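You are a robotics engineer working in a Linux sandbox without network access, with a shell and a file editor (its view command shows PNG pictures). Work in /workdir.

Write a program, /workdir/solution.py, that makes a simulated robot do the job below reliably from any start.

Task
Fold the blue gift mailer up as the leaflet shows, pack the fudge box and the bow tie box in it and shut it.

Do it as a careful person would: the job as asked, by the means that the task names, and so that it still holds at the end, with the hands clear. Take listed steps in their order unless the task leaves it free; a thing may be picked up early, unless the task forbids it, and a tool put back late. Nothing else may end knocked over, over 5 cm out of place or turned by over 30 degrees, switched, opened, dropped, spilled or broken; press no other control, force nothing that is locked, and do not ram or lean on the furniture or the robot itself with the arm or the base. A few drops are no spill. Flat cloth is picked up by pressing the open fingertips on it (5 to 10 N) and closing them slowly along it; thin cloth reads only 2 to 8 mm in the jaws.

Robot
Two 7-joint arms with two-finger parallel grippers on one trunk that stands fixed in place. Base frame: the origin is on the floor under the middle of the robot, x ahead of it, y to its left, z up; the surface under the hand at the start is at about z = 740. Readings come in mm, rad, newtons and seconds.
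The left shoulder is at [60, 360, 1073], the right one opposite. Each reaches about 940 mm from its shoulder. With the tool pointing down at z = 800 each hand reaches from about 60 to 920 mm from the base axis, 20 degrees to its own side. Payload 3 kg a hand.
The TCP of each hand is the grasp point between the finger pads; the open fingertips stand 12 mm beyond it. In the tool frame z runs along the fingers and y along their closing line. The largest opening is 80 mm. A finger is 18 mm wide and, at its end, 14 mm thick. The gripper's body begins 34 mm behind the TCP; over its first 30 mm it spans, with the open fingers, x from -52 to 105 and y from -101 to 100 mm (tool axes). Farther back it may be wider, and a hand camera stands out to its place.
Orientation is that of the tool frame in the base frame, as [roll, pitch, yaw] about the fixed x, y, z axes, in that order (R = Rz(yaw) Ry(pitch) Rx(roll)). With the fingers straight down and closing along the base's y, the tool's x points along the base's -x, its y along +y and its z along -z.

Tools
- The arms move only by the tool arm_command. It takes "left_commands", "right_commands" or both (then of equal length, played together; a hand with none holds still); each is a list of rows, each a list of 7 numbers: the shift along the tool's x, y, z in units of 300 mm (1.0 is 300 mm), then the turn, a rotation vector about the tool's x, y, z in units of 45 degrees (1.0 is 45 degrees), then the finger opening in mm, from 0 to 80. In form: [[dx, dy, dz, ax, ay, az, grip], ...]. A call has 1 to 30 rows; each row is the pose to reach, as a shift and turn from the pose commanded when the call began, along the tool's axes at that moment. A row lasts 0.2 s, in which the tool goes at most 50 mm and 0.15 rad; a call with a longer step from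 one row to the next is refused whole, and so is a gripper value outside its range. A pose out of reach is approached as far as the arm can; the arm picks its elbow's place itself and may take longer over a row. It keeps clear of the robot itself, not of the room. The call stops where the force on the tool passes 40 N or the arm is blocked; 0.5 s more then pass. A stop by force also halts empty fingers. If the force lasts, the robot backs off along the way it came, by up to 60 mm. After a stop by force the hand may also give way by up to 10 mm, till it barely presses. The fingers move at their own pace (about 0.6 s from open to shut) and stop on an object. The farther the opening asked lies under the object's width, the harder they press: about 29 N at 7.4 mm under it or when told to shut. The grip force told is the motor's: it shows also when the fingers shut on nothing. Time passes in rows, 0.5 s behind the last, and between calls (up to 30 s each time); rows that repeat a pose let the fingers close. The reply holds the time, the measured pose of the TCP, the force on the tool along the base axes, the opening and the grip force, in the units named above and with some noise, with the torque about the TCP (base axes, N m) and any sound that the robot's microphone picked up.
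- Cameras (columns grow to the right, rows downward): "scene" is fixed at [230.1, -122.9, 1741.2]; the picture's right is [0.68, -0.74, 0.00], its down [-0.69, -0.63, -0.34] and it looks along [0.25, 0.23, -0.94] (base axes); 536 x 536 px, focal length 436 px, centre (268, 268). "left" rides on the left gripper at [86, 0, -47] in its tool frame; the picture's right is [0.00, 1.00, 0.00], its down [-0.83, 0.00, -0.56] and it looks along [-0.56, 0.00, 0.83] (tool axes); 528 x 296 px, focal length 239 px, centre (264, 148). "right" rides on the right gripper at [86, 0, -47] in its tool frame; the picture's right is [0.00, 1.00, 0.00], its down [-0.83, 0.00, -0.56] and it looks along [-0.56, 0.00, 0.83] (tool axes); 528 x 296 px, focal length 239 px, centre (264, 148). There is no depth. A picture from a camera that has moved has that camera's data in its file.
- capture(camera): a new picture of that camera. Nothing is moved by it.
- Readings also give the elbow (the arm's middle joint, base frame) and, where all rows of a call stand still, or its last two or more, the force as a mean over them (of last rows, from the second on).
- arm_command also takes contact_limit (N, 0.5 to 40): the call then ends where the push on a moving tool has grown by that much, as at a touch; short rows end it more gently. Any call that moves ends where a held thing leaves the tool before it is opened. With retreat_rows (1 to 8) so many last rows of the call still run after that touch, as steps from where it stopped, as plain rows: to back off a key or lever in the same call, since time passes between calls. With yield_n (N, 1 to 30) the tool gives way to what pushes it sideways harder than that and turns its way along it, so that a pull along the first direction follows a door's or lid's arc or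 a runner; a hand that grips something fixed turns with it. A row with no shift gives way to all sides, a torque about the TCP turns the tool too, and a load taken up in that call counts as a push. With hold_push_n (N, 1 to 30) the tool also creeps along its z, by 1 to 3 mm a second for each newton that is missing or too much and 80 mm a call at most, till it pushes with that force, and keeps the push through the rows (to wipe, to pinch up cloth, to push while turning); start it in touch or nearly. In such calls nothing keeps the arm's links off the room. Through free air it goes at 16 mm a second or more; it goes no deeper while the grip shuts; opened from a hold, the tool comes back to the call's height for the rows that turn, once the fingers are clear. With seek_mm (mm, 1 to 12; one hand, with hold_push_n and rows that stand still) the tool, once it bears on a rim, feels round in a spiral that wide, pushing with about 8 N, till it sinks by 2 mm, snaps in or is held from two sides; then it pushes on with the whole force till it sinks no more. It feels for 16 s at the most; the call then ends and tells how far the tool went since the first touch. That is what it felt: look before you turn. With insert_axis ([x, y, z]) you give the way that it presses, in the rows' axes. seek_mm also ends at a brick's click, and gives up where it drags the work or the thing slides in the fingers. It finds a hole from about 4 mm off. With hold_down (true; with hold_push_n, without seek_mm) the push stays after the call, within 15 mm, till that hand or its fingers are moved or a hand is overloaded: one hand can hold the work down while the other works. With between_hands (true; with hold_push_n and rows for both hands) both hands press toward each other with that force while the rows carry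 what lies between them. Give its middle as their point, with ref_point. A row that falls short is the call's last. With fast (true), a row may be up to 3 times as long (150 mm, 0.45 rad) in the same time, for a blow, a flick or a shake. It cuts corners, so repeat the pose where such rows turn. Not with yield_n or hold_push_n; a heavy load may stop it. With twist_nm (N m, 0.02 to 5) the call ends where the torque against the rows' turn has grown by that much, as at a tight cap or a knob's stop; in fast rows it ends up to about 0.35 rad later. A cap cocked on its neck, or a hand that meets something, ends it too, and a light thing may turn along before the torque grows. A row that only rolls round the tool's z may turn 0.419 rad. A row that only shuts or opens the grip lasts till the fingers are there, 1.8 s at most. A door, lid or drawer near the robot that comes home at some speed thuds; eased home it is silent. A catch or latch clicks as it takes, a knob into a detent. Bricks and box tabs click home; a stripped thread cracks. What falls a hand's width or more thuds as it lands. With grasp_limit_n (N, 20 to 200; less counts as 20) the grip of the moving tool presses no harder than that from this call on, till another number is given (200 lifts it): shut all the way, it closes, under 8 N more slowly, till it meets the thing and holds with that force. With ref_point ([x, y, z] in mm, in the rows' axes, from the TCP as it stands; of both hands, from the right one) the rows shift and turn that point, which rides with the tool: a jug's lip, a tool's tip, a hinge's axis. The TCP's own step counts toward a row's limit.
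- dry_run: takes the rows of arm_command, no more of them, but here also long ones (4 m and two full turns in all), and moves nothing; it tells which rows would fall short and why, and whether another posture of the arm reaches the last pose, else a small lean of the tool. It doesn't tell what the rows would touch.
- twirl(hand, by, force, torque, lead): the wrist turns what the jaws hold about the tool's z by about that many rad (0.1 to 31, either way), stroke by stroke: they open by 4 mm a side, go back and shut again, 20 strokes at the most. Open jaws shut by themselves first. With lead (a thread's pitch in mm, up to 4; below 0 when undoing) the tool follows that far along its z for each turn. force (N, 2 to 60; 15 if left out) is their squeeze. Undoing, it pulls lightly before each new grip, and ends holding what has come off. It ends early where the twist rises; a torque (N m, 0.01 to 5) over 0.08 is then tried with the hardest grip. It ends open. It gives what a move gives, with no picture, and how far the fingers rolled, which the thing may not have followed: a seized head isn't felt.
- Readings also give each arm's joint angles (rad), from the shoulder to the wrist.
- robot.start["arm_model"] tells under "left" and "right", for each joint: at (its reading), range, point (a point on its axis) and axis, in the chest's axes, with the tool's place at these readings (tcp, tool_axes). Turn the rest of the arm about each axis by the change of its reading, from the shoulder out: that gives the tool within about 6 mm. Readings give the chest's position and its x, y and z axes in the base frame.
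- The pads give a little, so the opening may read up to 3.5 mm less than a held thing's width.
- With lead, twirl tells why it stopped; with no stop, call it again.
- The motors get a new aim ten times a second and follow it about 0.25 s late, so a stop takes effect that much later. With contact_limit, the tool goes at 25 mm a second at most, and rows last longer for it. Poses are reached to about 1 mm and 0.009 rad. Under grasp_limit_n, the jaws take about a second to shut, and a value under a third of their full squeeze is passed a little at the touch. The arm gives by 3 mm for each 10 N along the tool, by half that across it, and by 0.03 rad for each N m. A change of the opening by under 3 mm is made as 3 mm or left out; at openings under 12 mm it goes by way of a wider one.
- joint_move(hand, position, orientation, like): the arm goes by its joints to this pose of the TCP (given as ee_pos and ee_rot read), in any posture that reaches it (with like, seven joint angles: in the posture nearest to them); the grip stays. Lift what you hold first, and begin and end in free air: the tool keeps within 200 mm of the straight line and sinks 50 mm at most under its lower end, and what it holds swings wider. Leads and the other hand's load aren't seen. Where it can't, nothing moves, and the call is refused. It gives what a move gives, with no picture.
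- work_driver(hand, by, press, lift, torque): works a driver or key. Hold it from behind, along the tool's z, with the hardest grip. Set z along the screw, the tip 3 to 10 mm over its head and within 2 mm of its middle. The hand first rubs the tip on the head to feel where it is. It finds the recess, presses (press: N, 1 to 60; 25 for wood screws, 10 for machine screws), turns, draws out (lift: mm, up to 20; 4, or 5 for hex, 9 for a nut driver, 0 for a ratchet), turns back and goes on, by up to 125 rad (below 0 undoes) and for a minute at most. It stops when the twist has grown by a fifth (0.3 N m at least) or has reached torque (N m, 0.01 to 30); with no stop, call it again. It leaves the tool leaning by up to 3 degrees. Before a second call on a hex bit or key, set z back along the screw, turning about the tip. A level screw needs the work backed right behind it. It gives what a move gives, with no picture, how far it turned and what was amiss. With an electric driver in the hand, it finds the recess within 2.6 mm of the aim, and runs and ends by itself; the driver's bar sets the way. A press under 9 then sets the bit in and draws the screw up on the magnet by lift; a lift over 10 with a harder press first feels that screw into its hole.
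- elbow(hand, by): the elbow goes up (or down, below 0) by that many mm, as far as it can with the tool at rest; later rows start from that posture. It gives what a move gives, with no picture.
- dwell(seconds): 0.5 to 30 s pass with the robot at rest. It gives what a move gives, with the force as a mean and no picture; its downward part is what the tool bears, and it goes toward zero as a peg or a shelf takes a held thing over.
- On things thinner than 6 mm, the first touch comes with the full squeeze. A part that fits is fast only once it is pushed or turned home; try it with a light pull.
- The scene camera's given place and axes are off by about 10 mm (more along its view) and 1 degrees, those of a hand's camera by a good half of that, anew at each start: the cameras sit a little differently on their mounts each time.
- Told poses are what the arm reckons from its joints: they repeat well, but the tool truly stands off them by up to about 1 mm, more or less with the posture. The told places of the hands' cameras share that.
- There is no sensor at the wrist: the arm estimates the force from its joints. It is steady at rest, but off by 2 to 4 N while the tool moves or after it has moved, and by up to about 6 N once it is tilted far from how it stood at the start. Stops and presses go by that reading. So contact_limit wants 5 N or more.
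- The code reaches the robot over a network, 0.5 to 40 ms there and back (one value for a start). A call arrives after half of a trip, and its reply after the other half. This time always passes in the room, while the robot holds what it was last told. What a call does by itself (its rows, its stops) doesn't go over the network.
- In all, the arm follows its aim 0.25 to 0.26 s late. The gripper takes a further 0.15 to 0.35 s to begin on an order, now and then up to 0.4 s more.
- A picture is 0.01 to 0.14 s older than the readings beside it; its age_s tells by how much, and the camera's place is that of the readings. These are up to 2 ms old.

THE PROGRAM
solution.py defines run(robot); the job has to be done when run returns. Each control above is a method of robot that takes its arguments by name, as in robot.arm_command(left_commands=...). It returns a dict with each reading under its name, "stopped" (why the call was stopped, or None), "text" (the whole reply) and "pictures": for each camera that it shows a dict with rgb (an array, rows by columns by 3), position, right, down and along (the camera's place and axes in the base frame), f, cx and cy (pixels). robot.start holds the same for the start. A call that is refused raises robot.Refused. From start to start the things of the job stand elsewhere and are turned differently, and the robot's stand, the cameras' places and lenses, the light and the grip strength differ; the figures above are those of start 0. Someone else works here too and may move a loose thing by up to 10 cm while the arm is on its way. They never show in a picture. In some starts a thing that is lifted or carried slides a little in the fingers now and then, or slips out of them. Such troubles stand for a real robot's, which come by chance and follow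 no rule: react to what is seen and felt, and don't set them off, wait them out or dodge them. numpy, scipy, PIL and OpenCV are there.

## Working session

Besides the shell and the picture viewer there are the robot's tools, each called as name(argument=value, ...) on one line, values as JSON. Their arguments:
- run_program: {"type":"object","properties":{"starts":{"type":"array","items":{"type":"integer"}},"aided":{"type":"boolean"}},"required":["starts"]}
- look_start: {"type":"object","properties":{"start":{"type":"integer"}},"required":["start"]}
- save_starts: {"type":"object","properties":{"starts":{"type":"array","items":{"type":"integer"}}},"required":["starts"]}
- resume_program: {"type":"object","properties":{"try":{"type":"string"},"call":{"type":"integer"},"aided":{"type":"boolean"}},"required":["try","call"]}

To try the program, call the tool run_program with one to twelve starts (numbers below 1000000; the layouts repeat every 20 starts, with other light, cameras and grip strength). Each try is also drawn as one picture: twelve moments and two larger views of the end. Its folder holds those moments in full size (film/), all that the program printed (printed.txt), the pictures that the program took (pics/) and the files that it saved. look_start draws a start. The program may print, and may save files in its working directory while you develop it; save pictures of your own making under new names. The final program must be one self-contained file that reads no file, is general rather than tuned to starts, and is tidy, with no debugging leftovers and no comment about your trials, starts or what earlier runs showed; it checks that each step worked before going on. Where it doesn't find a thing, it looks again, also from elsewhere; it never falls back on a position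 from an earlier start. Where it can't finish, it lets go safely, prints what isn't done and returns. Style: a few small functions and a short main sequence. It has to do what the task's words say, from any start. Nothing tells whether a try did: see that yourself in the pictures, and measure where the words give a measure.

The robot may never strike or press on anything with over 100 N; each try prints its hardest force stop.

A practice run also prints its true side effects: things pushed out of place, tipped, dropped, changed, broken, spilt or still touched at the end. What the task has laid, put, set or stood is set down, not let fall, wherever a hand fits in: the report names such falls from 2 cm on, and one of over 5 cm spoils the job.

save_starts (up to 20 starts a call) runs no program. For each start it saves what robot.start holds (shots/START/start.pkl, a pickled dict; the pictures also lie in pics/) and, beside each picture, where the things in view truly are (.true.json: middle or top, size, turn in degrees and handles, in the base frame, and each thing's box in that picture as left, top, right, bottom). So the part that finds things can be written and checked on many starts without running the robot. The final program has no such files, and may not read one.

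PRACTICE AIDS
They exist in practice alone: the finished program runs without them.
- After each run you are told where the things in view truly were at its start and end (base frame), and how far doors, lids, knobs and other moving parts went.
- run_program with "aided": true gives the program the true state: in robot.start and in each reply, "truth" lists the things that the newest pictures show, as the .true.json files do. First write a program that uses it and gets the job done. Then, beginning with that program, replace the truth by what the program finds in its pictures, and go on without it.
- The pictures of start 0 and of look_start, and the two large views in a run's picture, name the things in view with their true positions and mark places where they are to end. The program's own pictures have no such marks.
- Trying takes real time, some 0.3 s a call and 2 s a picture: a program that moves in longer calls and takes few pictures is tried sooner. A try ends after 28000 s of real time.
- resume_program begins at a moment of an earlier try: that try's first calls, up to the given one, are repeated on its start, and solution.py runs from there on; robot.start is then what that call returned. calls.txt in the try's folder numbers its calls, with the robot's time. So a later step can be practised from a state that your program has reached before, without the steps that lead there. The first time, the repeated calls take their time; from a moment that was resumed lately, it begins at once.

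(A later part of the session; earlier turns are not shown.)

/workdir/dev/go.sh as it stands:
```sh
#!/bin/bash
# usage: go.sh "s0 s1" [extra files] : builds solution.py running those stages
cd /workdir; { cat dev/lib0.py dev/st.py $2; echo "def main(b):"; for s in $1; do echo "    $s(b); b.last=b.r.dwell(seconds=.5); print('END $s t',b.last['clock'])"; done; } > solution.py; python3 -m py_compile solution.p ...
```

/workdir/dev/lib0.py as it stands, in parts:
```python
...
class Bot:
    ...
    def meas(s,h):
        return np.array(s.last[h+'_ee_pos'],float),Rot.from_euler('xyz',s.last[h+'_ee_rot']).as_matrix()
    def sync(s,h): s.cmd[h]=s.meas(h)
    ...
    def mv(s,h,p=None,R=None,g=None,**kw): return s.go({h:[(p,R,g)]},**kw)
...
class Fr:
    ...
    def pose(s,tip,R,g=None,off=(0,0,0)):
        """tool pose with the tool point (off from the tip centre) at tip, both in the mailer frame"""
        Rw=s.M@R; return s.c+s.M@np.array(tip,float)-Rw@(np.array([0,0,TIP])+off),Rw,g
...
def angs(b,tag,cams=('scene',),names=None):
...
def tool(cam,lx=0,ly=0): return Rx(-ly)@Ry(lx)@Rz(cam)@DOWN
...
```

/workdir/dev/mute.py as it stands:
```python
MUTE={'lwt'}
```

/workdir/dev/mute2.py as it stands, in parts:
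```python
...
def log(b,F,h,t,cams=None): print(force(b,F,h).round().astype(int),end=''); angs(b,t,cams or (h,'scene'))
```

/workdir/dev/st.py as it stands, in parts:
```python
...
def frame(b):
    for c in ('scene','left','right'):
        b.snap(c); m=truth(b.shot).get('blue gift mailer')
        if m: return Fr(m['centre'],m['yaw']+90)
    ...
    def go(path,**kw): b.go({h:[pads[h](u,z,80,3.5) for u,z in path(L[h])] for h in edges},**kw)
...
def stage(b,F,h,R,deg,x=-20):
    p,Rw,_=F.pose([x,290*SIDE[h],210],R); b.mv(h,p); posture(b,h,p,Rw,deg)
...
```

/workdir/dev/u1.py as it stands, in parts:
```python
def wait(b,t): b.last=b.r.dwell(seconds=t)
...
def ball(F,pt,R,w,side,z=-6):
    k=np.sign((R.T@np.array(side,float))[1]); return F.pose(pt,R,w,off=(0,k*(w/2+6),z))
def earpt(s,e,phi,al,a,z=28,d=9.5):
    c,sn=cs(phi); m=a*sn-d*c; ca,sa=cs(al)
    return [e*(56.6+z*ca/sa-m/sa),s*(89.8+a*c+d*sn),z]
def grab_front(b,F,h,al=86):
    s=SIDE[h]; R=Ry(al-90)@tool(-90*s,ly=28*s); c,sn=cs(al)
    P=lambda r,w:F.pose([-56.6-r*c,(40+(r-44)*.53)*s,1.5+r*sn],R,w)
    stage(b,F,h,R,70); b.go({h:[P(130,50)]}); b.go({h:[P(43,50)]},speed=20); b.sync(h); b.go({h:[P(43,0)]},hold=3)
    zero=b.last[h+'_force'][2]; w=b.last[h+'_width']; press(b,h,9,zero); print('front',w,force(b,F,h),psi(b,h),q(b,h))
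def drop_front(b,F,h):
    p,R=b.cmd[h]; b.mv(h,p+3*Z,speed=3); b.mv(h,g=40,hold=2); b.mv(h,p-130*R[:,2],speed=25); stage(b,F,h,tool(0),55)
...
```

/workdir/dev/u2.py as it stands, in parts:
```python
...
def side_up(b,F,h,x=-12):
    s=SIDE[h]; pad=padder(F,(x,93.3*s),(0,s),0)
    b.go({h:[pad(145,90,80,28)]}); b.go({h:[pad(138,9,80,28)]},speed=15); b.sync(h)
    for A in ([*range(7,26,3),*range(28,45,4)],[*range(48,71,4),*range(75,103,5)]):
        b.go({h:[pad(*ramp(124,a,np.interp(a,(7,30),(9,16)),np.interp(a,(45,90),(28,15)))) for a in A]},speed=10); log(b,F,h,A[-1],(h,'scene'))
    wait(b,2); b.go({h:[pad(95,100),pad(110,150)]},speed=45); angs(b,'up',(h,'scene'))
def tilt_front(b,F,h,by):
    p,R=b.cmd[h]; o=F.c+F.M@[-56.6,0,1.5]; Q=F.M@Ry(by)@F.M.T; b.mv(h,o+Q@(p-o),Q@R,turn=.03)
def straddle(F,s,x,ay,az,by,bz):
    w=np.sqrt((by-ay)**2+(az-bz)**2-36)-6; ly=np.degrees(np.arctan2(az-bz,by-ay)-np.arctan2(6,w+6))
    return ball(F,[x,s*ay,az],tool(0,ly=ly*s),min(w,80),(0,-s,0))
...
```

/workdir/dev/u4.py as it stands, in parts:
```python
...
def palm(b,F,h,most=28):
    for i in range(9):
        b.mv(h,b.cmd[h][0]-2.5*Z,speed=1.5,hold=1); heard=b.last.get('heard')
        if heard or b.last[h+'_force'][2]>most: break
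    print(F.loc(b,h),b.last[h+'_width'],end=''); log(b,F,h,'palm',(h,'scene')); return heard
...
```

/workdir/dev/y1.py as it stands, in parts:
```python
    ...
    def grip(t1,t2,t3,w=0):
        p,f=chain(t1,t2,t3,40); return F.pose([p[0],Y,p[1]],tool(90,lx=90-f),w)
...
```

run_program(starts=[32,28,38,27], aided=true)

```text
start 32: the program ran to its end; ended at 154 s after 108 calls; force stops 0; side effects: none; picture: runs/065_start32/film.png
truly, at the start (base frame, mm): blue gift mailer middle [453.0, 1.0, 741.0], turned -92.0 degrees; fudge box middle [481.0, -344.0, 749.0], turned 102.0 degrees; blue gift mailer inside top [457.0, 1.0, 743.0], turned -92.0 degrees; bow tie box middle [493.0, 327.0, 749.0], turned 135.0 degrees; blue gift mailer right lid wing middle [625.0, -109.0, 741.0], turned to 0.0 degrees (shut 90.0, open 0.0); blue gift mailer right back ear middle [537.0, -116.0, 741.0], turned to 0.0 degrees (shut 90.0, open 0.0); blue gift mailer left lid wing middle [631.0, 101.0, 741.0], turned to 0.0 degrees (shut 90.0, open 0.0); blue gift mailer left back ear middle [543.0, 113.0, 741.0], turned to 0.0 degrees (shut 90.0, open 0.0); blue gift mailer right inner wall middle [448.0, -193.0, 741.0], turned to 0.0 degrees (shut 90.0, open 0.0); blue gift mailer left inner wall middle [459.0, 195.0, 741.0], turned to 0.0 degrees (shut 90.0, open 0.0); blue gift mailer right wall top middle [449.0, -159.0, 741.0], turned to 0.0 degrees (shut 90.0, open 0.0); blue gift mailer left wall top middle [458.0, 161.0, 741.0], turned to 0.0 degrees (shut 90.0, open 0.0); blue gift mailer right outer wall middle [450.0, -124.0, 741.0], turned to -0.0 degrees (shut 90.0, open 0.0); blue gift mailer left outer wall middle [457.0, 126.0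, 741.0], turned to -0.0 degrees (shut 90.0, open 0.0); blue gift mailer lid middle [628.0, -4.0, 741.0], turned to -0.0 degrees (shut 90.0, open 0.0); blue gift mailer back wall middle [541.0, -2.0, 741.0], turned to -0.0 degrees (shut 90.0, open 0.0)
truly, at the end (base frame, mm): blue gift mailer middle [464.0, 2.0, 741.0], turned -90.0 degrees; fudge box middle [481.0, -344.0, 749.0], turned 102.0 degrees; blue gift mailer inside top [468.0, 2.0, 743.0], turned -90.0 degrees; bow tie box middle [493.0, 327.0, 749.0], turned 135.0 degrees; blue gift mailer left inner wall middle [465.0, 196.0, 741.0], turned to 0.2 degrees (shut 90.0, open 0.0); blue gift mailer left wall top middle [465.0, 161.0, 742.0], turned to -0.2 degrees (shut 90.0, open 0.0); blue gift mailer left lid wing middle [549.0, 106.0, 856.0], turned to 0.3 degrees (shut 90.0, open 0.0); blue gift mailer left front ear middle [403.0, 117.0, 771.0], turned to -0.8 degrees (shut 90.0, open 0.0); blue gift mailer left outer wall middle [465.0, 127.0, 742.0], turned to 0.0 degrees (shut 90.0, open 0.0); blue gift mailer left back ear middle [529.0, 116.0, 771.0], turned to -1.0 degrees (shut 90.0, open 0.0); blue gift mailer right lid wing middle [542.0, -103.0, 858.0], turned to 14.7 degrees (shut 90.0, open 0.0); blue gift mailer right front ear middle [401.0, -113.0, 771.0], turned to -0.8 degrees (shut 90.0, open 0.0); blue gift mailer lid middle [549.0, 1.0, 856.0], turned to 1.1 degrees (shut 90.0, open 0.0); blue gift mailer front wall middle [402.0, 2.0, 772.0], turned to 80.1 degrees (shut 90.0, open 0.0); blue gift mailer back wall middle [528.0, 1.0, 772.0], turned to 75.5 degrees (shut 90.0, open 0.0); blue gift mailer right inner wall middle [462.0, -192.0, 742.0], turned to -0.0 degrees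 (shut 90.0, open 0.0)
truly, parts that move: blue gift mailer right lid wing turns from 90 (shut) to 0 (open) degrees: 0 at the start, -2.6 to 68.5 on the way, 14.7 at the end; blue gift mailer right back ear turns from 90 (shut) to 0 (open) degrees: 0 at the start, -4 to 0 on the way, -1 at the end; blue gift mailer left lid wing turns from 90 (shut) to 0 (open) degrees: 0 at the start, 0 to 0.3 on the way, 0.3 at the end; blue gift mailer left back ear turns from 90 (shut) to 0 (open) degrees: 0 at the start, -4 to 1.3 on the way, -1 at the end; blue gift mailer right inner wall turns from 90 (shut) to 0 (open) degrees: 0 at the start, 0 to 0 on the way, -0 at the end; blue gift mailer left inner wall turns from 90 (shut) to 0 (open) degrees: 0 at the start, 0 to 0.7 on the way, 0.2 at the end; blue gift mailer right wall top turns from 90 (shut) to 0 (open) degrees: 0 at the start, 0 to 0 on the way, 0 at the end; blue gift mailer left wall top turns from 90 (shut) to 0 (open) degrees: 0 at the start, -0.2 to 0.6 on the way, -0.2 at the end
[51.7  1. ][  0 -14   4]seat ([454.0, 1.0, 742.0], -91.0, 0) 
[ -2 -13   8]45 ([455.0, 2.0, 742.0], -92.0, 0) rlw=43
rel ([455.0, 2.0, 742.0], -92.0, 0) rlw=20
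[ 0 -4  1]68 ([455.0, 2.0, 742.0], -92.0, 0) rlw=65
3.0[ 0  3 -1]pinch ([455.0, 3.0, 742.0], -92.0, 0) rlw=67
[-1 -2 -3]39 ([444.0, 3.0, 778.0], -92.0, 40) bw=7 fw=39 l=2 rlw=68
[-1  0  1]down ([459.0, 3.0, 742.0], -92.0, 0) fw=18 rlw=68
END w1 t 67.9
[ 0 -2 -2]56 ([461.0, 2.0, 742.0], -92.0, 0) bw=57 fw=18 l=4 rlw=68
[-1 -2 -4]flat ([461.0, 2.0, 742.0], -91.0, 0) bw=58 fw=18 l=4 rlw=-3
[-1.04, 1.58, 1.29, 2.03, -0.55, 0.84, -0.93] 83
w ([461.0, 2.0, 741.0], -91.0, 0) bw=28 fw=18 l=-1 rlw=15
w ([461.0, 2.0, 742.0], -91.0, 0) bw=28 fw=18 l=-1 rlw=15
END w2 t 105.3
[ 0 -1  1]151 ([461.0, 2.0, 742.0], -91.0, 0) bw=137 fw=18 l=13 rlw=15 tf=3
f1 ([461.0, 2.0, 742.0], -91.0, 0) bw=76 fw=18 l=1 rlw=15 tf=2
END f1 t 129.5
[-4 -1  1]75 ([465.0, 1.0, 746.0], -90.0, 2) bw=76 fw=70 l=1
[-4 -1  4]140 ([465.0, 1.0, 741.0], -90.0, 0) bw=76 fw=135 l=1 rlw=15
[-4 -3  7]144 ([465.0, 1.0, 741.0], -90.0, 0) bw=76 fw=138 l=1 rlw=15
f2 ([465.0, 1.0, 742.0], -90.0, 0) bw=76 fw=80 l=1 rlw=15
f ([464.0, 2.0, 741.0], -90.0, 0) bw=76 fw=80 l=1 rlw=15
END f2 t 154.3

start 28: the program ran to its end; ended at 152 s after 107 calls; force stops 0; side effects: none; picture: runs/065_start28/film.png
truly, at the start (base frame, mm): blue gift mailer middle [428.0, -54.0, 741.0], turned -89.0 degrees; fudge box middle [421.0, -389.0, 749.0], turned 80.0 degrees; blue gift mailer inside top [432.0, -54.0, 743.0], turned -89.0 degrees; bow tie box middle [427.0, 271.0, 749.0], turned 61.0 degrees; blue gift mailer left lid wing middle [601.0, 54.0, 741.0], turned to 0.0 degrees (shut 90.0, open 0.0); gift mailer leaflet middle [848.0, 24.0, 873.0], turned -86.0 degrees; blue gift mailer left back ear middle [512.0, 62.0, 741.0], turned to 0.0 degrees (shut 90.0, open 0.0); blue gift mailer right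 inner wall middle [431.0, -248.0, 741.0], turned to 0.0 degrees (shut 90.0, open 0.0); blue gift mailer lid middle [602.0, -51.0, 741.0], turned to -0.0 degrees (shut 90.0, open 0.0); blue gift mailer right wall top middle [431.0, -214.0, 741.0], turned to 0.0 degrees (shut 90.0, open 0.0); blue gift mailer tuck flap middle [685.0, -49.0, 741.0], turned to 0.0 degrees (shut 90.0, open 0.0); blue gift mailer right outer wall middle [430.0, -179.0, 741.0], turned to -0.0 degrees (shut 90.0, open 0.0); blue gift mailer right back ear middle [517.0, -168.0, 741.0], turned to 0.0 degrees (shut 90.0, open 0.0); blue gift mailer back wall middle [516.0, -53.0, 741.0], turned to -0.0 degrees (shut 90.0, open 0.0); blue gift mailer left wall top middle [425.0, 106.0, 741.0], turned to 0.0 degrees (shut 90.0, open 0.0); blue gift mailer left outer wall middle [425.0, 71.0, 741.0], turned to -0.0 degrees (shut 90.0, open 0.0)
truly, at the end (base frame, mm): blue gift mailer middle [434.0, -55.0, 742.0], turned -88.0 degrees; fudge box middle [421.0, -389.0, 749.0], turned 80.0 degrees; blue gift mailer inside top [438.0, -54.0, 743.0], turned -88.0 degrees; bow tie box middle [427.0, 271.0, 749.0], turned 61.0 degrees; blue gift mailer left inner wall middle [427.0, 139.0, 742.0], turned to 0.2 degrees (shut 90.0, open 0.0); blue gift mailer left wall top middle [428.0, 105.0, 742.0], turned to -0.2 degrees (shut 90.0, open 0.0); blue gift mailer left lid wing middle [515.0, 53.0, 856.0], turned to 0.4 degrees (shut 90.0, open 0.0); blue gift mailer left back ear middle [494.0, 63.0, 771.0], turned to -1.0 degrees (shut 90.0, open 0.0); blue gift mailer left front ear middle [368.0, 58.0, 771.0], turned to -0.8 degrees (shut 90.0, open 0.0); blue gift mailer left outer wall middle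 [430.0, 70.0, 742.0], turned to 0.0 degrees (shut 90.0, open 0.0); blue gift mailer right lid wing middle [516.0, -156.0, 858.0], turned to 15.9 degrees (shut 90.0, open 0.0); blue gift mailer lid middle [519.0, -52.0, 856.0], turned to 1.1 degrees (shut 90.0, open 0.0); blue gift mailer right front ear middle [376.0, -171.0, 771.0], turned to -0.8 degrees (shut 90.0, open 0.0); blue gift mailer back wall middle [498.0, -52.0, 772.0], turned to 75.4 degrees (shut 90.0, open 0.0); blue gift mailer front wall middle [372.0, -57.0, 772.0], turned to 80.1 degrees (shut 90.0, open 0.0); blue gift mailer right inner wall middle [440.0, -249.0, 742.0], turned to -0.0 degrees (shut 90.0, open 0.0)
truly, parts that move: blue gift mailer left lid wing turns from 90 (shut) to 0 (open) degrees: 0 at the start, 0 to 0.4 on the way, 0.4 at the end; blue gift mailer left back ear turns from 90 (shut) to 0 (open) degrees: 0 at the start, -3.8 to 1.3 on the way, -1 at the end; blue gift mailer right inner wall turns from 90 (shut) to 0 (open) degrees: 0 at the start, 0 to 0 on the way, -0 at the end; blue gift mailer lid turns from 90 (shut) to 0 (open) degrees: -0 at the start, -0.7 to 14.6 on the way, 1.1 at the end; blue gift mailer right wall top turns from 90 (shut) to 0 (open) degrees: 0 at the start, 0 to 0 on the way, 0 at the end; blue gift mailer tuck flap turns from 90 (shut) to 0 (open) degrees: 0 at the start, 0 to 3.3 on the way, 1.4 at the end; blue gift mailer right outer wall turns from 90 (shut) to 0 (open) degrees: -0 at the start, -0 to 1 on the way, 0 at the end; blue gift mailer right back ear turns from 90 (shut) to 0 (open) degrees: 0 at the start, -1 to 0 on the way, -1 at the end
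[52.   0.4][  0 -15   1]seat ([428.0, -53.0, 742.0], -89.0, 0) 
[  1 -13   5]45 ([429.0, -53.0, 742.0], -89.0, 0) rlw=45
rel ([429.0, -53.0, 742.0], -89.0, 0) rlw=21
[-1 -4 -1]68 ([429.0, -53.0, 742.0], -89.0, 0) rlw=66
2.9[-1  4  2]pinch ([429.0, -53.0, 742.0], -89.0, 0) rlw=68
[ 0 -1 -3]39 ([417.0, -54.0, 778.0], -89.0, 39) bw=7 fw=39 l=3 rlw=68
[-2  0  3]down ([431.0, -53.0, 742.0], -89.0, 0) fw=18 rlw=68
END w1 t 64.9
[ 2 -2 -4]56 ([432.0, -54.0, 742.0], -89.0, 0) bw=56 fw=18 l=5 rlw=68
[-5 -3  0]flat ([433.0, -54.0, 742.0], -88.0, 0) bw=57 fw=18 l=5 rlw=-3
[-1.16, 1.54, 1.29, 2.08, -0.52, 0.96, -1.01] 82
w ([432.0, -54.0, 741.0], -89.0, 0) bw=27 fw=18 rlw=16
w ([432.0, -54.0, 742.0], -89.0, 0) bw=27 fw=18 rlw=16
END w2 t 102.7
[ 1 -1  1]151 ([431.0, -54.0, 742.0], -89.0, 0) bw=137 fw=18 l=13 rlw=16 tf=3
f1 ([431.0, -54.0, 742.0], -89.0, 0) bw=76 fw=18 l=1 rlw=16 tf=2
END f1 t 126.6
[-4 -1 -3]75 ([435.0, -55.0, 745.0], -88.0, 1) bw=76 fw=69 l=1
[-3  0  3]140 ([435.0, -55.0, 741.0], -88.0, 0) bw=76 fw=135 l=1
[-4  0  6]144 ([435.0, -55.0, 741.0], -88.0, 0) bw=76 fw=138 l=1
f2 ([435.0, -55.0, 742.0], -88.0, 0) bw=76 fw=80 l=1 rlw=16
f ([434.0, -55.0, 742.0], -88.0, 0) bw=75 fw=80 l=1 rlw=16 tf=1
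END f2 t 152.1

start 38: the program ran to its end; ended at 151 s after 108 calls; force stops 0; side effects: none; picture: runs/065_start38/film.png
truly, at the start (base frame, mm): blue gift mailer middle [440.0, -21.0, 741.0], turned -94.0 degrees; fudge box middle [455.0, -371.0, 749.0], turned -1.0 degrees; blue gift mailer inside top [444.0, -21.0, 743.0], turned -94.0 degrees; bow tie box middle [397.0, 322.0, 749.0], turned -176.0 degrees; blue gift mailer left inner wall middle [454.0, 173.0, 741.0], turned to 0.0 degrees (shut 90.0, open 0.0); blue gift mailer left wall top middle [451.0, 139.0, 741.0], turned to 0.0 degrees (shut 90.0, open 0.0); blue gift mailer left back ear middle [534.0, 88.0, 741.0], turned to 0.0 degrees (shut 90.0, open 0.0); blue gift mailer left outer wall middle [449.0, 104.0, 741.0], turned to -0.0 degrees (shut 90.0, open 0.0); blue gift mailer right inner wall middle [426.0, -214.0, 741.0], turned to 0.0 degrees (shut 90.0, open 0.0); blue gift mailer right back ear middle [518.0, -142.0, 741.0], turned to 0.0 degrees (shut 90.0, open 0.0); blue gift mailer left lid wing middle [622.0, 72.0, 741.0], turned to 0.0 degrees (shut 90.0, open 0.0); blue gift mailer right wall top middle [428.0, -180.0, 741.0], turned to 0.0 degrees (shut 90.0, open 0.0); blue gift mailer right lid wing middle [606.0, -138.0, 741.0], turned to 0.0 degrees (shut 90.0, open 0.0); blue gift mailer left front ear middle [362.0, 100.0, 741.0], turned to -0.0 degrees (shut 90.0, open 0.0); blue gift mailer right outer wall middle [431.0, -145.0, 741.0], turned to -0.0 degrees (shut 90.0, open 0.0); blue gift mailer back wall middle [528.0, -27.0, 741.0], turned to -0.0 degrees (shut 90.0, open 0.0)
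truly, at the end (base frame, mm): blue gift mailer middle [446.0, -19.0, 741.0], turned -93.0 degrees; fudge box middle [455.0, -371.0, 749.0], turned -1.0 degrees; blue gift mailer inside top [450.0, -19.0, 743.0], turned -93.0 degrees; bow tie box middle [397.0, 322.0, 749.0], turned -176.0 degrees; blue gift mailer left inner wall middle [457.0, 175.0, 742.0], turned to 0.2 degrees (shut 90.0, open 0.0); blue gift mailer left wall top middle [455.0, 141.0, 742.0], turned to -0.2 degrees (shut 90.0, open 0.0); blue gift mailer left lid wing middle [537.0, 81.0, 856.0], turned to 0.2 degrees (shut 90.0, open 0.0); blue gift mailer left front ear middle [391.0, 100.0, 771.0], turned to -0.8 degrees (shut 90.0, open 0.0); blue gift mailer left back ear middle [517.0, 92.0, 771.0], turned to -1.0 degrees (shut 90.0, open 0.0); blue gift mailer left outer wall middle [453.0, 106.0, 742.0], turned to 0.0 degrees (shut 90.0, open 0.0); blue gift mailer right lid wing middle [519.0, -128.0, 858.0], turned to 15.2 degrees (shut 90.0, open 0.0); blue gift mailer right front ear middle [377.0, -130.0, 771.0], turned to -0.8 degrees (shut 90.0, open 0.0); blue gift mailer lid middle [531.0, -24.0, 856.0], turned to 1.1 degrees (shut 90.0, open 0.0); blue gift mailer front wall middle [384.0, -15.0, 772.0], turned to 80.5 degrees (shut 90.0, open 0.0); blue gift mailer back wall middle [510.0, -23.0, 772.0], turned to 75.5 degrees (shut 90.0, open 0.0); blue gift mailer right inner wall middle [434.0, -213.0, 742.0], turned to -0.0 degrees (shut 90.0, open 0.0)
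truly, parts that move: blue gift mailer left inner wall turns from 90 (shut) to 0 (open) degrees: 0 at the start, 0 to 0.5 on the way, 0.2 at the end; blue gift mailer left wall top turns from 90 (shut) to 0 (open) degrees: 0 at the start, -0.3 to 0.4 on the way, -0.2 at the end; blue gift mailer left back ear turns from 90 (shut) to 0 (open) degrees: 0 at the start, -3.8 to 1.3 on the way, -1 at the end; blue gift mailer left outer wall turns from 90 (shut) to 0 (open) degrees: -0 at the start, -0 to 1.6 on the way, 0 at the end; blue gift mailer right inner wall turns from 90 (shut) to 0 (open) degrees: 0 at the start, 0 to 0 on the way, -0 at the end; blue gift mailer right back ear turns from 90 (shut) to 0 (open) degrees: 0 at the start, -3.8 to 0 on the way, -1 at the end; blue gift mailer left lid wing turns from 90 (shut) to 0 (open) degrees: 0 at the start, 0 to 0.2 on the way, 0.2 at the end; blue gift mailer right wall top turns from 90 (shut) to 0 (open) degrees: 0 at the start, 0 to 0 on the way, 0 at the end
[52.5  0.3][  1 -16   5]seat ([441.0, -20.0, 742.0], -94.0, 0) 
[  2 -13   9]45 ([441.0, -19.0, 742.0], -94.0, 0) rlw=44
rel ([441.0, -19.0, 742.0], -94.0, 0) rlw=20
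[ 2 -2  0]68 ([441.0, -19.0, 742.0], -94.0, 0) rlw=68
2.9[1 0 2]pinch ([441.0, -20.0, 742.0], -94.0, 0) rlw=68
[2 0 0]39 ([430.0, -19.0, 777.0], -94.0, 39) bw=7 fw=38 l=3 rlw=68
[2 1 0]down ([443.0, -18.0, 742.0], -94.0, 0) fw=18 rlw=68
END w1 t 64.9
[ 2 -2 -2]56 ([444.0, -19.0, 742.0], -94.0, 0) bw=57 fw=18 l=6 rlw=68
[ 1  1 -1]flat ([444.0, -19.0, 741.0], -94.0, 0) bw=57 fw=18 l=5 rlw=-4
[-1.14, 1.58, 1.28, 2.12, -0.58, 0.84, -0.92] 84
w ([444.0, -19.0, 741.0], -94.0, 0) bw=27 fw=18 rlw=15
w ([444.0, -19.0, 742.0], -94.0, 0) bw=27 fw=18 rlw=15
END w2 t 102.9
[2 0 2]151 ([444.0, -19.0, 741.0], -94.0, 0) bw=137 fw=18 l=13 rlw=15 tf=3
f1 ([444.0, -19.0, 742.0], -94.0, 0) bw=76 fw=18 l=1 rlw=15 tf=2
END f1 t 126.9
[-2 -2  0]75 ([447.0, -19.0, 744.0], -93.0, 1) bw=76 fw=71 l=1 rlw=15
[-3  0  4]140 ([447.0, -19.0, 741.0], -93.0, 0) bw=76 fw=136 l=1 rlw=15
[-4 -1  6]144 ([447.0, -19.0, 741.0], -93.0, 0) bw=76 fw=139 l=1 rlw=15
f2 ([447.0, -19.0, 742.0], -93.0, 0) bw=76 fw=80 l=1 rlw=15
f ([446.0, -19.0, 741.0], -93.0, 0) bw=76 fw=80 l=1 rlw=15
END f2 t 150.7

start 27: the program ran to its end; ended at 44 s after 28 calls; force stops 0; side effects: post box lid is still touched; post box flap is still touched; post box right dust is still touched; picture: runs/065_start27/film.png
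truly, at the start (base frame, mm): blue gift mailer middle [519.0, 3.0, 741.0], turned -81.0 degrees; fudge box middle [550.0, -272.0, 749.0], turned -144.0 degrees; blue gift mailer inside top [523.0, 3.0, 743.0], turned -81.0 degrees; bow tie box middle [505.0, 345.0, 749.0], turned -176.0 degrees; blue gift mailer right wall top middle [545.0, -155.0, 741.0], turned to 0.0 degrees (shut 90.0, open 0.0); blue gift mailer right inner wall middle [550.0, -189.0, 741.0], turned to 0.0 degrees (shut 90.0, open 0.0); blue gift mailer right front ear middle [452.0, -125.0, 741.0], turned to -0.0 degrees (shut 90.0, open 0.0); blue gift mailer right outer wall middle [539.0, -121.0, 741.0], turned to -0.0 degrees (shut 90.0, open 0.0); blue gift mailer left inner wall middle [488.0, 194.0, 741.0], turned to 0.0 degrees (shut 90.0, open 0.0); blue gift mailer left wall top middle [493.0, 160.0, 741.0], turned to 0.0 degrees (shut 90.0, open 0.0); blue gift mailer left outer wall middle [499.0, 126.0, 741.0], turned to -0.0 degrees (shut 90.0, open 0.0); blue gift mailer right back ear middle [623.0, -97.0, 741.0], turned to 0.0 degrees (shut 90.0, open 0.0); blue gift mailer front wall middle [433.0, -11.0, 741.0], turned to 0.0 degrees (shut 90.0, open 0.0); blue gift mailer left back ear middle [586.0, 130.0, 741.0], turned to 0.0 degrees (shut 90.0, open 0.0); blue gift mailer left front ear middle [415.0, 102.0, 741.0], turned to -0.0 degrees (shut 90.0, open 0.0); blue gift mailer back wall middle [606.0, 17.0, 741.0], turned to -0.0 degrees (shut 90.0, open 0.0)
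truly, at the end (base frame, mm): blue gift mailer middle [520.0, 3.0, 742.0], turned -80.0 degrees; fudge box middle [550.0, -272.0, 749.0], turned -144.0 degrees; blue gift mailer inside top [524.0, 3.0, 743.0], turned -80.0 degrees; bow tie box middle [505.0, 345.0, 749.0], turned -176.0 degrees; blue gift mailer right lid wing middle [708.0, -59.0, 763.0], turned to 65.2 degrees (shut 90.0, open 0.0); blue gift mailer left lid wing middle [675.0, 135.0, 742.0], turned to 0.1 degrees (shut 90.0, open 0.0); blue gift mailer lid middle [692.0, 32.0, 741.0], turned to 0.0 degrees (shut 90.0, open 0.0); blue gift mailer tuck flap middle [774.0, 45.0, 742.0], turned to 0.0 degrees (shut 90.0, open 0.0); blue gift mailer left back ear middle [586.0, 130.0, 742.0], turned to 0.0 degrees (shut 90.0, open 0.0); blue gift mailer back wall middle [607.0, 17.0, 742.0], turned to -0.0 degrees (shut 90.0, open 0.0); blue gift mailer right back ear middle [625.0, -96.0, 742.0], turned to 0.0 degrees (shut 90.0, open 0.0); blue gift mailer left outer wall middle [499.0, 126.0, 742.0], turned to 0.0 degrees (shut 90.0, open 0.0); blue gift mailer right outer wall middle [541.0, -121.0, 742.0], turned to -0.0 degrees (shut 90.0, open 0.0); blue gift mailer left wall top middle [494.0, 160.0, 742.0], turned to -0.0 degrees (shut 90.0, open 0.0); blue gift mailer right wall top middle [546.0, -155.0, 742.0], turned to -0.0 degrees (shut 90.0, open 0.0); blue gift mailer left inner wall middle [488.0, 194.0, 742.0], turned to -0.0 degrees (shut 90.0, open 0.0)
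truly, parts that move: blue gift mailer right wall top turns from 90 (shut) to 0 (open) degrees: 0 at the start, 0 to 0 on the way, -0 at the end; blue gift mailer right inner wall turns from 90 (shut) to 0 (open) degrees: 0 at the start, 0 to 0 on the way, -0 at the end; blue gift mailer right front ear turns from 90 (shut) to 0 (open) degrees: -0 at the start, -0 to -0 on the way, -0 at the end; blue gift mailer right outer wall turns from 90 (shut) to 0 (open) degrees: -0 at the start, -0 to -0 on the way, -0 at the end; blue gift mailer left inner wall turns from 90 (shut) to 0 (open) degrees: 0 at the start, 0 to 0 on the way, -0 at the end; blue gift mailer left wall top turns from 90 (shut) to 0 (open) degrees: 0 at the start, 0 to 0 on the way, -0 at the end; blue gift mailer left outer wall turns from 90 (shut) to 0 (open) degrees: -0 at the start, -0 to -0 on the way, 0 at the end; blue gift mailer right back ear turns from 90 (shut) to 0 (open) degrees: 0 at the start, 0 to 0 on the way, 0 at the end
[53.   0.7][ -2 -14   3]seat ([520.0, 3.0, 742.0], -81.0, 0) 
[  0 -10   7]45 ([520.0, 3.0, 742.0], -80.0, 0) rlw=44
rel ([520.0, 3.0, 742.0], -80.0, 0) rlw=20
[ 1 -2 -1]68 ([520.0, 3.0, 742.0], -80.0, 0) rlw=67
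SHORT right [-6.8 31.8 17.8] 0.18 [0.1, -2.4, -0.2] [0.082, 1.576, 1.162, 0.497, -0.761, 1.639, 0.278]
right hand would fall short: row 1 (row 1: the arm is stretched; short by 36.0 mm and 0.175 rad; no clear posture reaches the last pose from here; it does with the tool turned by [0.349, -0.209, -0.332] rad about the base axes)
halted
```

```bash
cd /workdir
cat > dev/u5.py <<'E'
def ears(b,F,h,fw,bw):
    s=SIDE[h]; R=tool(90*s,ly=60*s); B=lambda pt,w=80:ball(F,pt,R,w,(1,0,0))
    stage(b,F,h,R,0); b.go({h:[B([-82,185*s,70])]})
    b.go({h:[B([-82,128*s,28])]},speed=20); b.sync(h)
    b.go({h:[B(earpt(s,-1,p,fw,np.interp(p,(60,130),(38,28)))) for p in [*range(0,131,10),135]]},speed=8); wait(b,4); log(b,F,h,'F',(h,))
    b.go({h:[B(earpt(s,-1,p,fw,30)) for p in (110,80)]+[B([-30,165*s,40]),B([88,165*s,40]),B([88,128*s,26])]},speed=25)
    P=lambda p,w:B(earpt(s,1,p,82,np.interp(p,(50,120),(38,28)),z=26),w)
    b.go({h:[P(p,np.interp(p,(20,90),(80,34))) for p in range(0,91,10)]+[P(100,w) for w in (26,18,10,4)]},speed=6,hold=2); log(b,F,h,'B',(h,))
    b.go({h:[P(p,4) for p in (110,120,130,135)]},speed=8); wait(b,4); log(b,F,h,'B',(h,))
    b.go({h:[P(p,4) for p in (110,80)]+[B([20,170*s,50],4)]},speed=30); stage(b,F,h,tool(0),55); angs(b,'',('scene',))
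def e1(b,h='right'): F=frame(b); grab_front(b,F,OTHER[h],83); F=frame(b); ears(b,F,h,83,0); drop_front(b,F,OTHER[h])
def rs(b,h='right'): F=frame(b); grab_front(b,F,OTHER[h],81 if h=='right' else 88); side_up(b,frame(b),h)
def roll(b,F,h,x=-14):
    s=SIDE[h]; S=lambda k:straddle(F,s,x,*k)
    K=np.array([(190,85,240,56),(140,112,196,62),(88,118,138,48),(62,104,108,40),(54,87,96,42),(54,62,95.5,36),(62,42,95.5,28),(72,33,95.5,26)],float)
    b.go({h:[S(K[0]+(0,65,0,65)),S(K[0])]},speed=30); b.sync(h)
    for i in range(1,len(K)):
        b.go({h:[S(k) for k in np.linspace(K[i-1],K[i],4)[1:]]},speed=8 if i>2 else 15,turn=.08)
        if i==4 and h=='right': tilt_front(b,F,OTHER[h],10)
        if i>4: log(b,F,h,i,(h,'scene'))
    b.go({h:[F.pose([x,88.5*s,28],tool(0),15)]},speed=3,hold=2)
    b.go({h:[F.pose([x,89.8*s,27],tool(0),10)]},speed=3,hold=3); print(b.last[h+'_width'],b.last[h+'_grasp_force'],end=''); log(b,F,h,'w10',(h,'scene'))
def rr(b,h='right'): b.grip[OTHER[h]]=0; roll(b,frame(b),h)
def leave(b,F,h):
    b.mv(h,b.meas(h)[0]+3*Z,speed=3); b.mv(h,g=40,hold=3); b.mv(h,b.cmd[h][0]+90*Z,speed=20); stage(b,F,h,tool(0),55)
def rc(b,h='right'):
    o=OTHER[h]; F=frame(b); b.grip[o]=0; b.mv(h,g=7,hold=3); print(b.last[h+'_width'],b.last[h+'_grasp_force']); palm(b,F,h,12)
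    p,R=b.cmd[o]; b.mv(o,p+3*Z,g=40,hold=3); b.mv(o,p-130*R[:,2],speed=25); R=tool(180,lx=45); stage(b,F,o,R,55,130)
    P=lambda x,z=50:F.pose([x,-35*SIDE[o],z],R,0)
    b.go({o:[F.pose([160,150*SIDE[o],150],R,0),P(140,120),P(95)]}); log(b,F,h,'w',(h,'scene')); b.sync(o)
    for xx in (74,68,62):
        b.go({o:[P(xx)]},speed=3,hold=1); log(b,F,h,xx,(o,h,'scene'))
    if not palm(b,F,h,26): b.mv(h,g=12,hold=2); b.last.get('heard') or palm(b,F,h,31)
    b.go({o:[P(95),P(140,120),F.pose([160,150*SIDE[o],150],R,0)]}); leave(b,F,h); stage(b,F,o,tool(0),55); angs(b,'out',('scene',))
def lc(b,h='left'):
    F=frame(b); b.grip['right']=0; b.mv(h,g=13,hold=2); palm(b,F,h,30); leave(b,F,h); drop_front(b,F,'right'); angs(b,'out',('scene',))
E
dev/go.sh "e1 e2 sq rs rr rc ls lr lc" "dev/u1.py dev/u2.py dev/u3.py dev/u4.py dev/u5.py dev/mute.py"
```

```text
(no output)
```

resume_program(try="061_start12", call=109, aided=true)

```text
start 12: the program ran to its end; ended at 331 s after 110 calls; force stops 0; side effects: post box front is still touched; post box right side is still touched; post box right inner is still touched; picture: runs/066_start12/film.png
truly, at the start (base frame, mm): blue gift mailer middle [453.0, 1.0, 741.0], turned -92.0 degrees; fudge box middle [481.0, -343.0, 749.0], turned 102.0 degrees; blue gift mailer inside top [457.0, 1.0, 743.0], turned -92.0 degrees; bow tie box middle [493.0, 328.0, 749.0], turned 135.0 degrees; blue gift mailer left inner wall middle [459.0, 195.0, 741.0], turned to 0.0 degrees (shut 90.0, open 0.0); blue gift mailer left back ear middle [543.0, 114.0, 741.0], turned to 0.0 degrees (shut 90.0, open 0.0); blue gift mailer left wall top middle [458.0, 161.0, 741.0], turned to 0.0 degrees (shut 90.0, open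 0.0); blue gift mailer left outer wall middle [457.0, 126.0, 741.0], turned to -0.0 degrees (shut 90.0, open 0.0); blue gift mailer right inner wall middle [448.0, -193.0, 741.0], turned to 0.0 degrees (shut 90.0, open 0.0); blue gift mailer left lid wing middle [631.0, 101.0, 741.0], turned to 0.0 degrees (shut 90.0, open 0.0); blue gift mailer right lid wing middle [625.0, -109.0, 741.0], turned to 0.0 degrees (shut 90.0, open 0.0); blue gift mailer right back ear middle [537.0, -116.0, 741.0], turned to 0.0 degrees (shut 90.0, open 0.0); blue gift mailer right wall top middle [449.0, -159.0, 741.0], turned to 0.0 degrees (shut 90.0, open 0.0); blue gift mailer right outer wall middle [450.0, -124.0, 741.0], turned to -0.0 degrees (shut 90.0, open 0.0); blue gift mailer left front ear middle [370.0, 118.0, 741.0], turned to -0.0 degrees (shut 90.0, open 0.0); blue gift mailer back wall middle [541.0, -1.0, 741.0], turned to -0.0 degrees (shut 90.0, open 0.0)
truly, at the end (base frame, mm): blue gift mailer middle [463.0, 2.0, 741.0], turned -92.0 degrees; fudge box middle [481.0, -343.0, 749.0], turned 102.0 degrees; bow tie box middle [493.0, 328.0, 749.0], turned 135.0 degrees; blue gift mailer right inner wall middle [461.0, -69.0, 786.0], turned to 111.3 degrees (shut 90.0, open 0.0); blue gift mailer right wall top middle [460.0, -90.0, 808.0], turned to 30.7 degrees (shut 90.0, open 0.0); blue gift mailer right outer wall middle [460.0, -92.0, 773.0], turned to 89.5 degrees (shut 90.0, open 0.0); blue gift mailer right front ear middle [429.0, -87.0, 771.0], turned to 89.5 degrees (shut 90.0, open 0.0); blue gift mailer front wall middle [407.0, 4.0, 773.0], turned to 90.6 degrees (shut 90.0, open 0.0); blue gift mailer left front ear middle [435.0, 96.0, 771.0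], turned to 81.6 degrees (shut 90.0, open 0.0); blue gift mailer left outer wall middle [467.0, 127.0, 742.0], turned to 0.1 degrees (shut 90.0, open 0.0); blue gift mailer left back ear middle [514.0, 96.0, 779.0], turned to 76.2 degrees (shut 90.0, open 0.0); blue gift mailer back wall middle [533.0, 0.0, 770.0], turned to 64.9 degrees (shut 90.0, open 0.0); blue gift mailer right lid wing middle [561.0, -106.0, 851.0], turned to 15.4 degrees (shut 90.0, open 0.0); blue gift mailer left wall top middle [469.0, 162.0, 742.0], turned to -0.5 degrees (shut 90.0, open 0.0); blue gift mailer lid middle [569.0, -2.0, 849.0], turned to 0.4 degrees (shut 90.0, open 0.0); blue gift mailer left inner wall middle [470.0, 195.0, 749.0], turned to 13.7 degrees (shut 90.0, open 0.0)
truly, parts that move: blue gift mailer left inner wall turns from 90 (shut) to 0 (open) degrees: 0 at the start, 0 to 35.4 on the way, 13.7 at the end; blue gift mailer left back ear turns from 90 (shut) to 0 (open) degrees: 0 at the start, -1.2 to 133.7 on the way, 76.2 at the end; blue gift mailer left wall top turns from 90 (shut) to 0 (open) degrees: 0 at the start, -0.5 to 10.9 on the way, -0.5 at the end; blue gift mailer left outer wall turns from 90 (shut) to 0 (open) degrees: -0 at the start, -0 to 0.2 on the way, 0.1 at the end; blue gift mailer right inner wall turns from 90 (shut) to 0 (open) degrees: 0 at the start, 0 to 111.3 on the way, 111.3 at the end; blue gift mailer left lid wing turns from 90 (shut) to 0 (open) degrees: 0 at the start, 0 to 0.2 on the way, 0.2 at the end; blue gift mailer right lid wing turns from 90 (shut) to 0 (open) degrees: 0 at the start, 0 to 15.4 on the way, 15.4 at the end; blue gift mailer right back ear turns from 90 (shut) to 0 (open) degrees: 0 at the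 start, -1.2 to 133.6 on the way, 94.8 at the end
front 2.9 [ 3.2 -0.2  7.8] 55 [-0.77, 1.08, 1.06, 2.46, -1.88, 0.39, 0.16]
[ 1.7  2.  -2.1] [-0.1 -0.  -0.1] [ 4.4 -0.9  6.6]F ([463.0, 2.0, 742.0], -92.0, 0) bw=74 fw=82 lbe=-1 lfe=-1 l=1 rbe=-1 rfe=140
[-0.   1.4 -1. ] [-0.2 -0.2 -0.3] [ 3.9 -1.4  7.1]B ([463.0, 2.0, 741.0], -92.0, 0) bw=66 fw=83 lbe=-1 lfe=-1 rbe=102 rfe=80 rlw=15
[-0.   1.3 -2.2] [-0.2 -0.3 -0.2] [ 3.8 -1.4  7.2]B ([463.0, 2.0, 742.0], -92.0, 0) bw=63 fw=83 lfe=-1 l=1 rbe=133 rfe=80 rlw=15
 ([462.0, 2.0, 742.0], -92.0, 0) bw=63 fw=83 lbe=-1 lfe=-1 l=1 rbe=76 rfe=80
END e1 t 217.8
front 2.9 [0.8 0.2 6.8] 72 [-0.89, 1.33, 1.15, 2.5, -1.99, 0.66, 0.18]
[ 2.5  0.3 -0.7] [ 0.   0.4 -0.2] [-0.5 -0.2  6.5]F ([462.0, 1.0, 741.0], -92.0, 0) bw=63 fw=83 lbe=-1 lfe=142 rbe=76 rfe=80
[-1.1  1.3 -0.7] [-0.3 -0.4  0.3] [-0.5 -0.   6.5]B ([462.0, 1.0, 741.0], -92.0, 0) bw=66 fw=83 lbe=104 lfe=82 rbe=76 rfe=80
[-0.9  2.  -1.8] [-0.2 -0.2  0.1] [-0.5  0.1  6.7]B ([462.0, 1.0, 741.0], -92.0, 0) bw=65 fw=83 lbe=133 lfe=82 rbe=76 rfe=80
 ([462.0, 1.0, 741.0], -92.0, 0) bw=65 fw=83 lbe=76 lfe=82 rbe=76 rfe=80 rlw=15
END e2 t 276.1
p [(7.9, 3.3, 2.9), (6.2, 4.6, 2.2)] 48 [(9.8, 6.7, 3.1), (7.7, 7.5, 2.2)]  ([463.0, 2.0, 741.0], -92.0, 0) fw=81 lbe=76 lfe=82 liw=35 rbe=76 rfe=80 riw=37 rlw=15 rwt=10
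sq ([463.0, 2.0, 742.0], -92.0, 0) fw=81 lbe=76 lfe=82 liw=14 rbe=76 rfe=80 riw=14 rlw=15
END sq t 289.9
front 2.9 [1.5 0.8 7.1] 56 [-0.79, 1.1, 1.07, 2.47, -1.96, 0.42, 0.2]
[ 0.3 -0.2 -0.7] [-0.1 -0.1 -0.3] [1.3 2.4 7.2]44 ([463.0, 2.0, 742.0], -92.0, 0) bw=65 fw=81 lbe=76 lfe=82 liw=14 rbe=76 rfe=80 riw=29 rlw=15 row=26 rwt=10
[0.1 0.4 0.1] [-0.4  0.1 -0.6] [1.6 1.5 7.5]100 ([463.0, 2.0, 742.0], -92.0, 0) bw=65 fw=81 lbe=76 lfe=82 rbe=88 rfe=89 riw=26 rlw=15 row=87 rwt=8
up ([463.0, 2.0, 741.0], -92.0, 0) bw=65 fw=81 lbe=76 lfe=82 rbe=76 rfe=80 riw=16 rlw=15 row=45 rwt=1
END rs t 315.7
[-0.   0.6  1.2] [ 1.5 -0.2  1.1] [0.2 0.4 6.5]5 ([463.0, 2.0, 741.0], -92.0, 0) bw=65 fw=91 lbe=76 lfe=82 liw=14 rfe=90 riw=69 rlw=15 row=90 rwt=48
[-0.6  2.3 22.8] [1.4 1.2 9.7] [0.5 0.1 6.1]6 ([463.0, 2.0, 741.0], -92.0, 0) bw=65 fw=91 lbe=76 lfe=82 liw=14 rfe=90 riw=102 rlw=15 row=89 rwt=34
SHORT right [ 1.6  6.2 14.3] 0.02 [-1.5, 10.5, 31.8] [-0.719, 1.056, 1.197, 2.351, -1.424, 0.895, 1.524]
every row is in reach
halted
```

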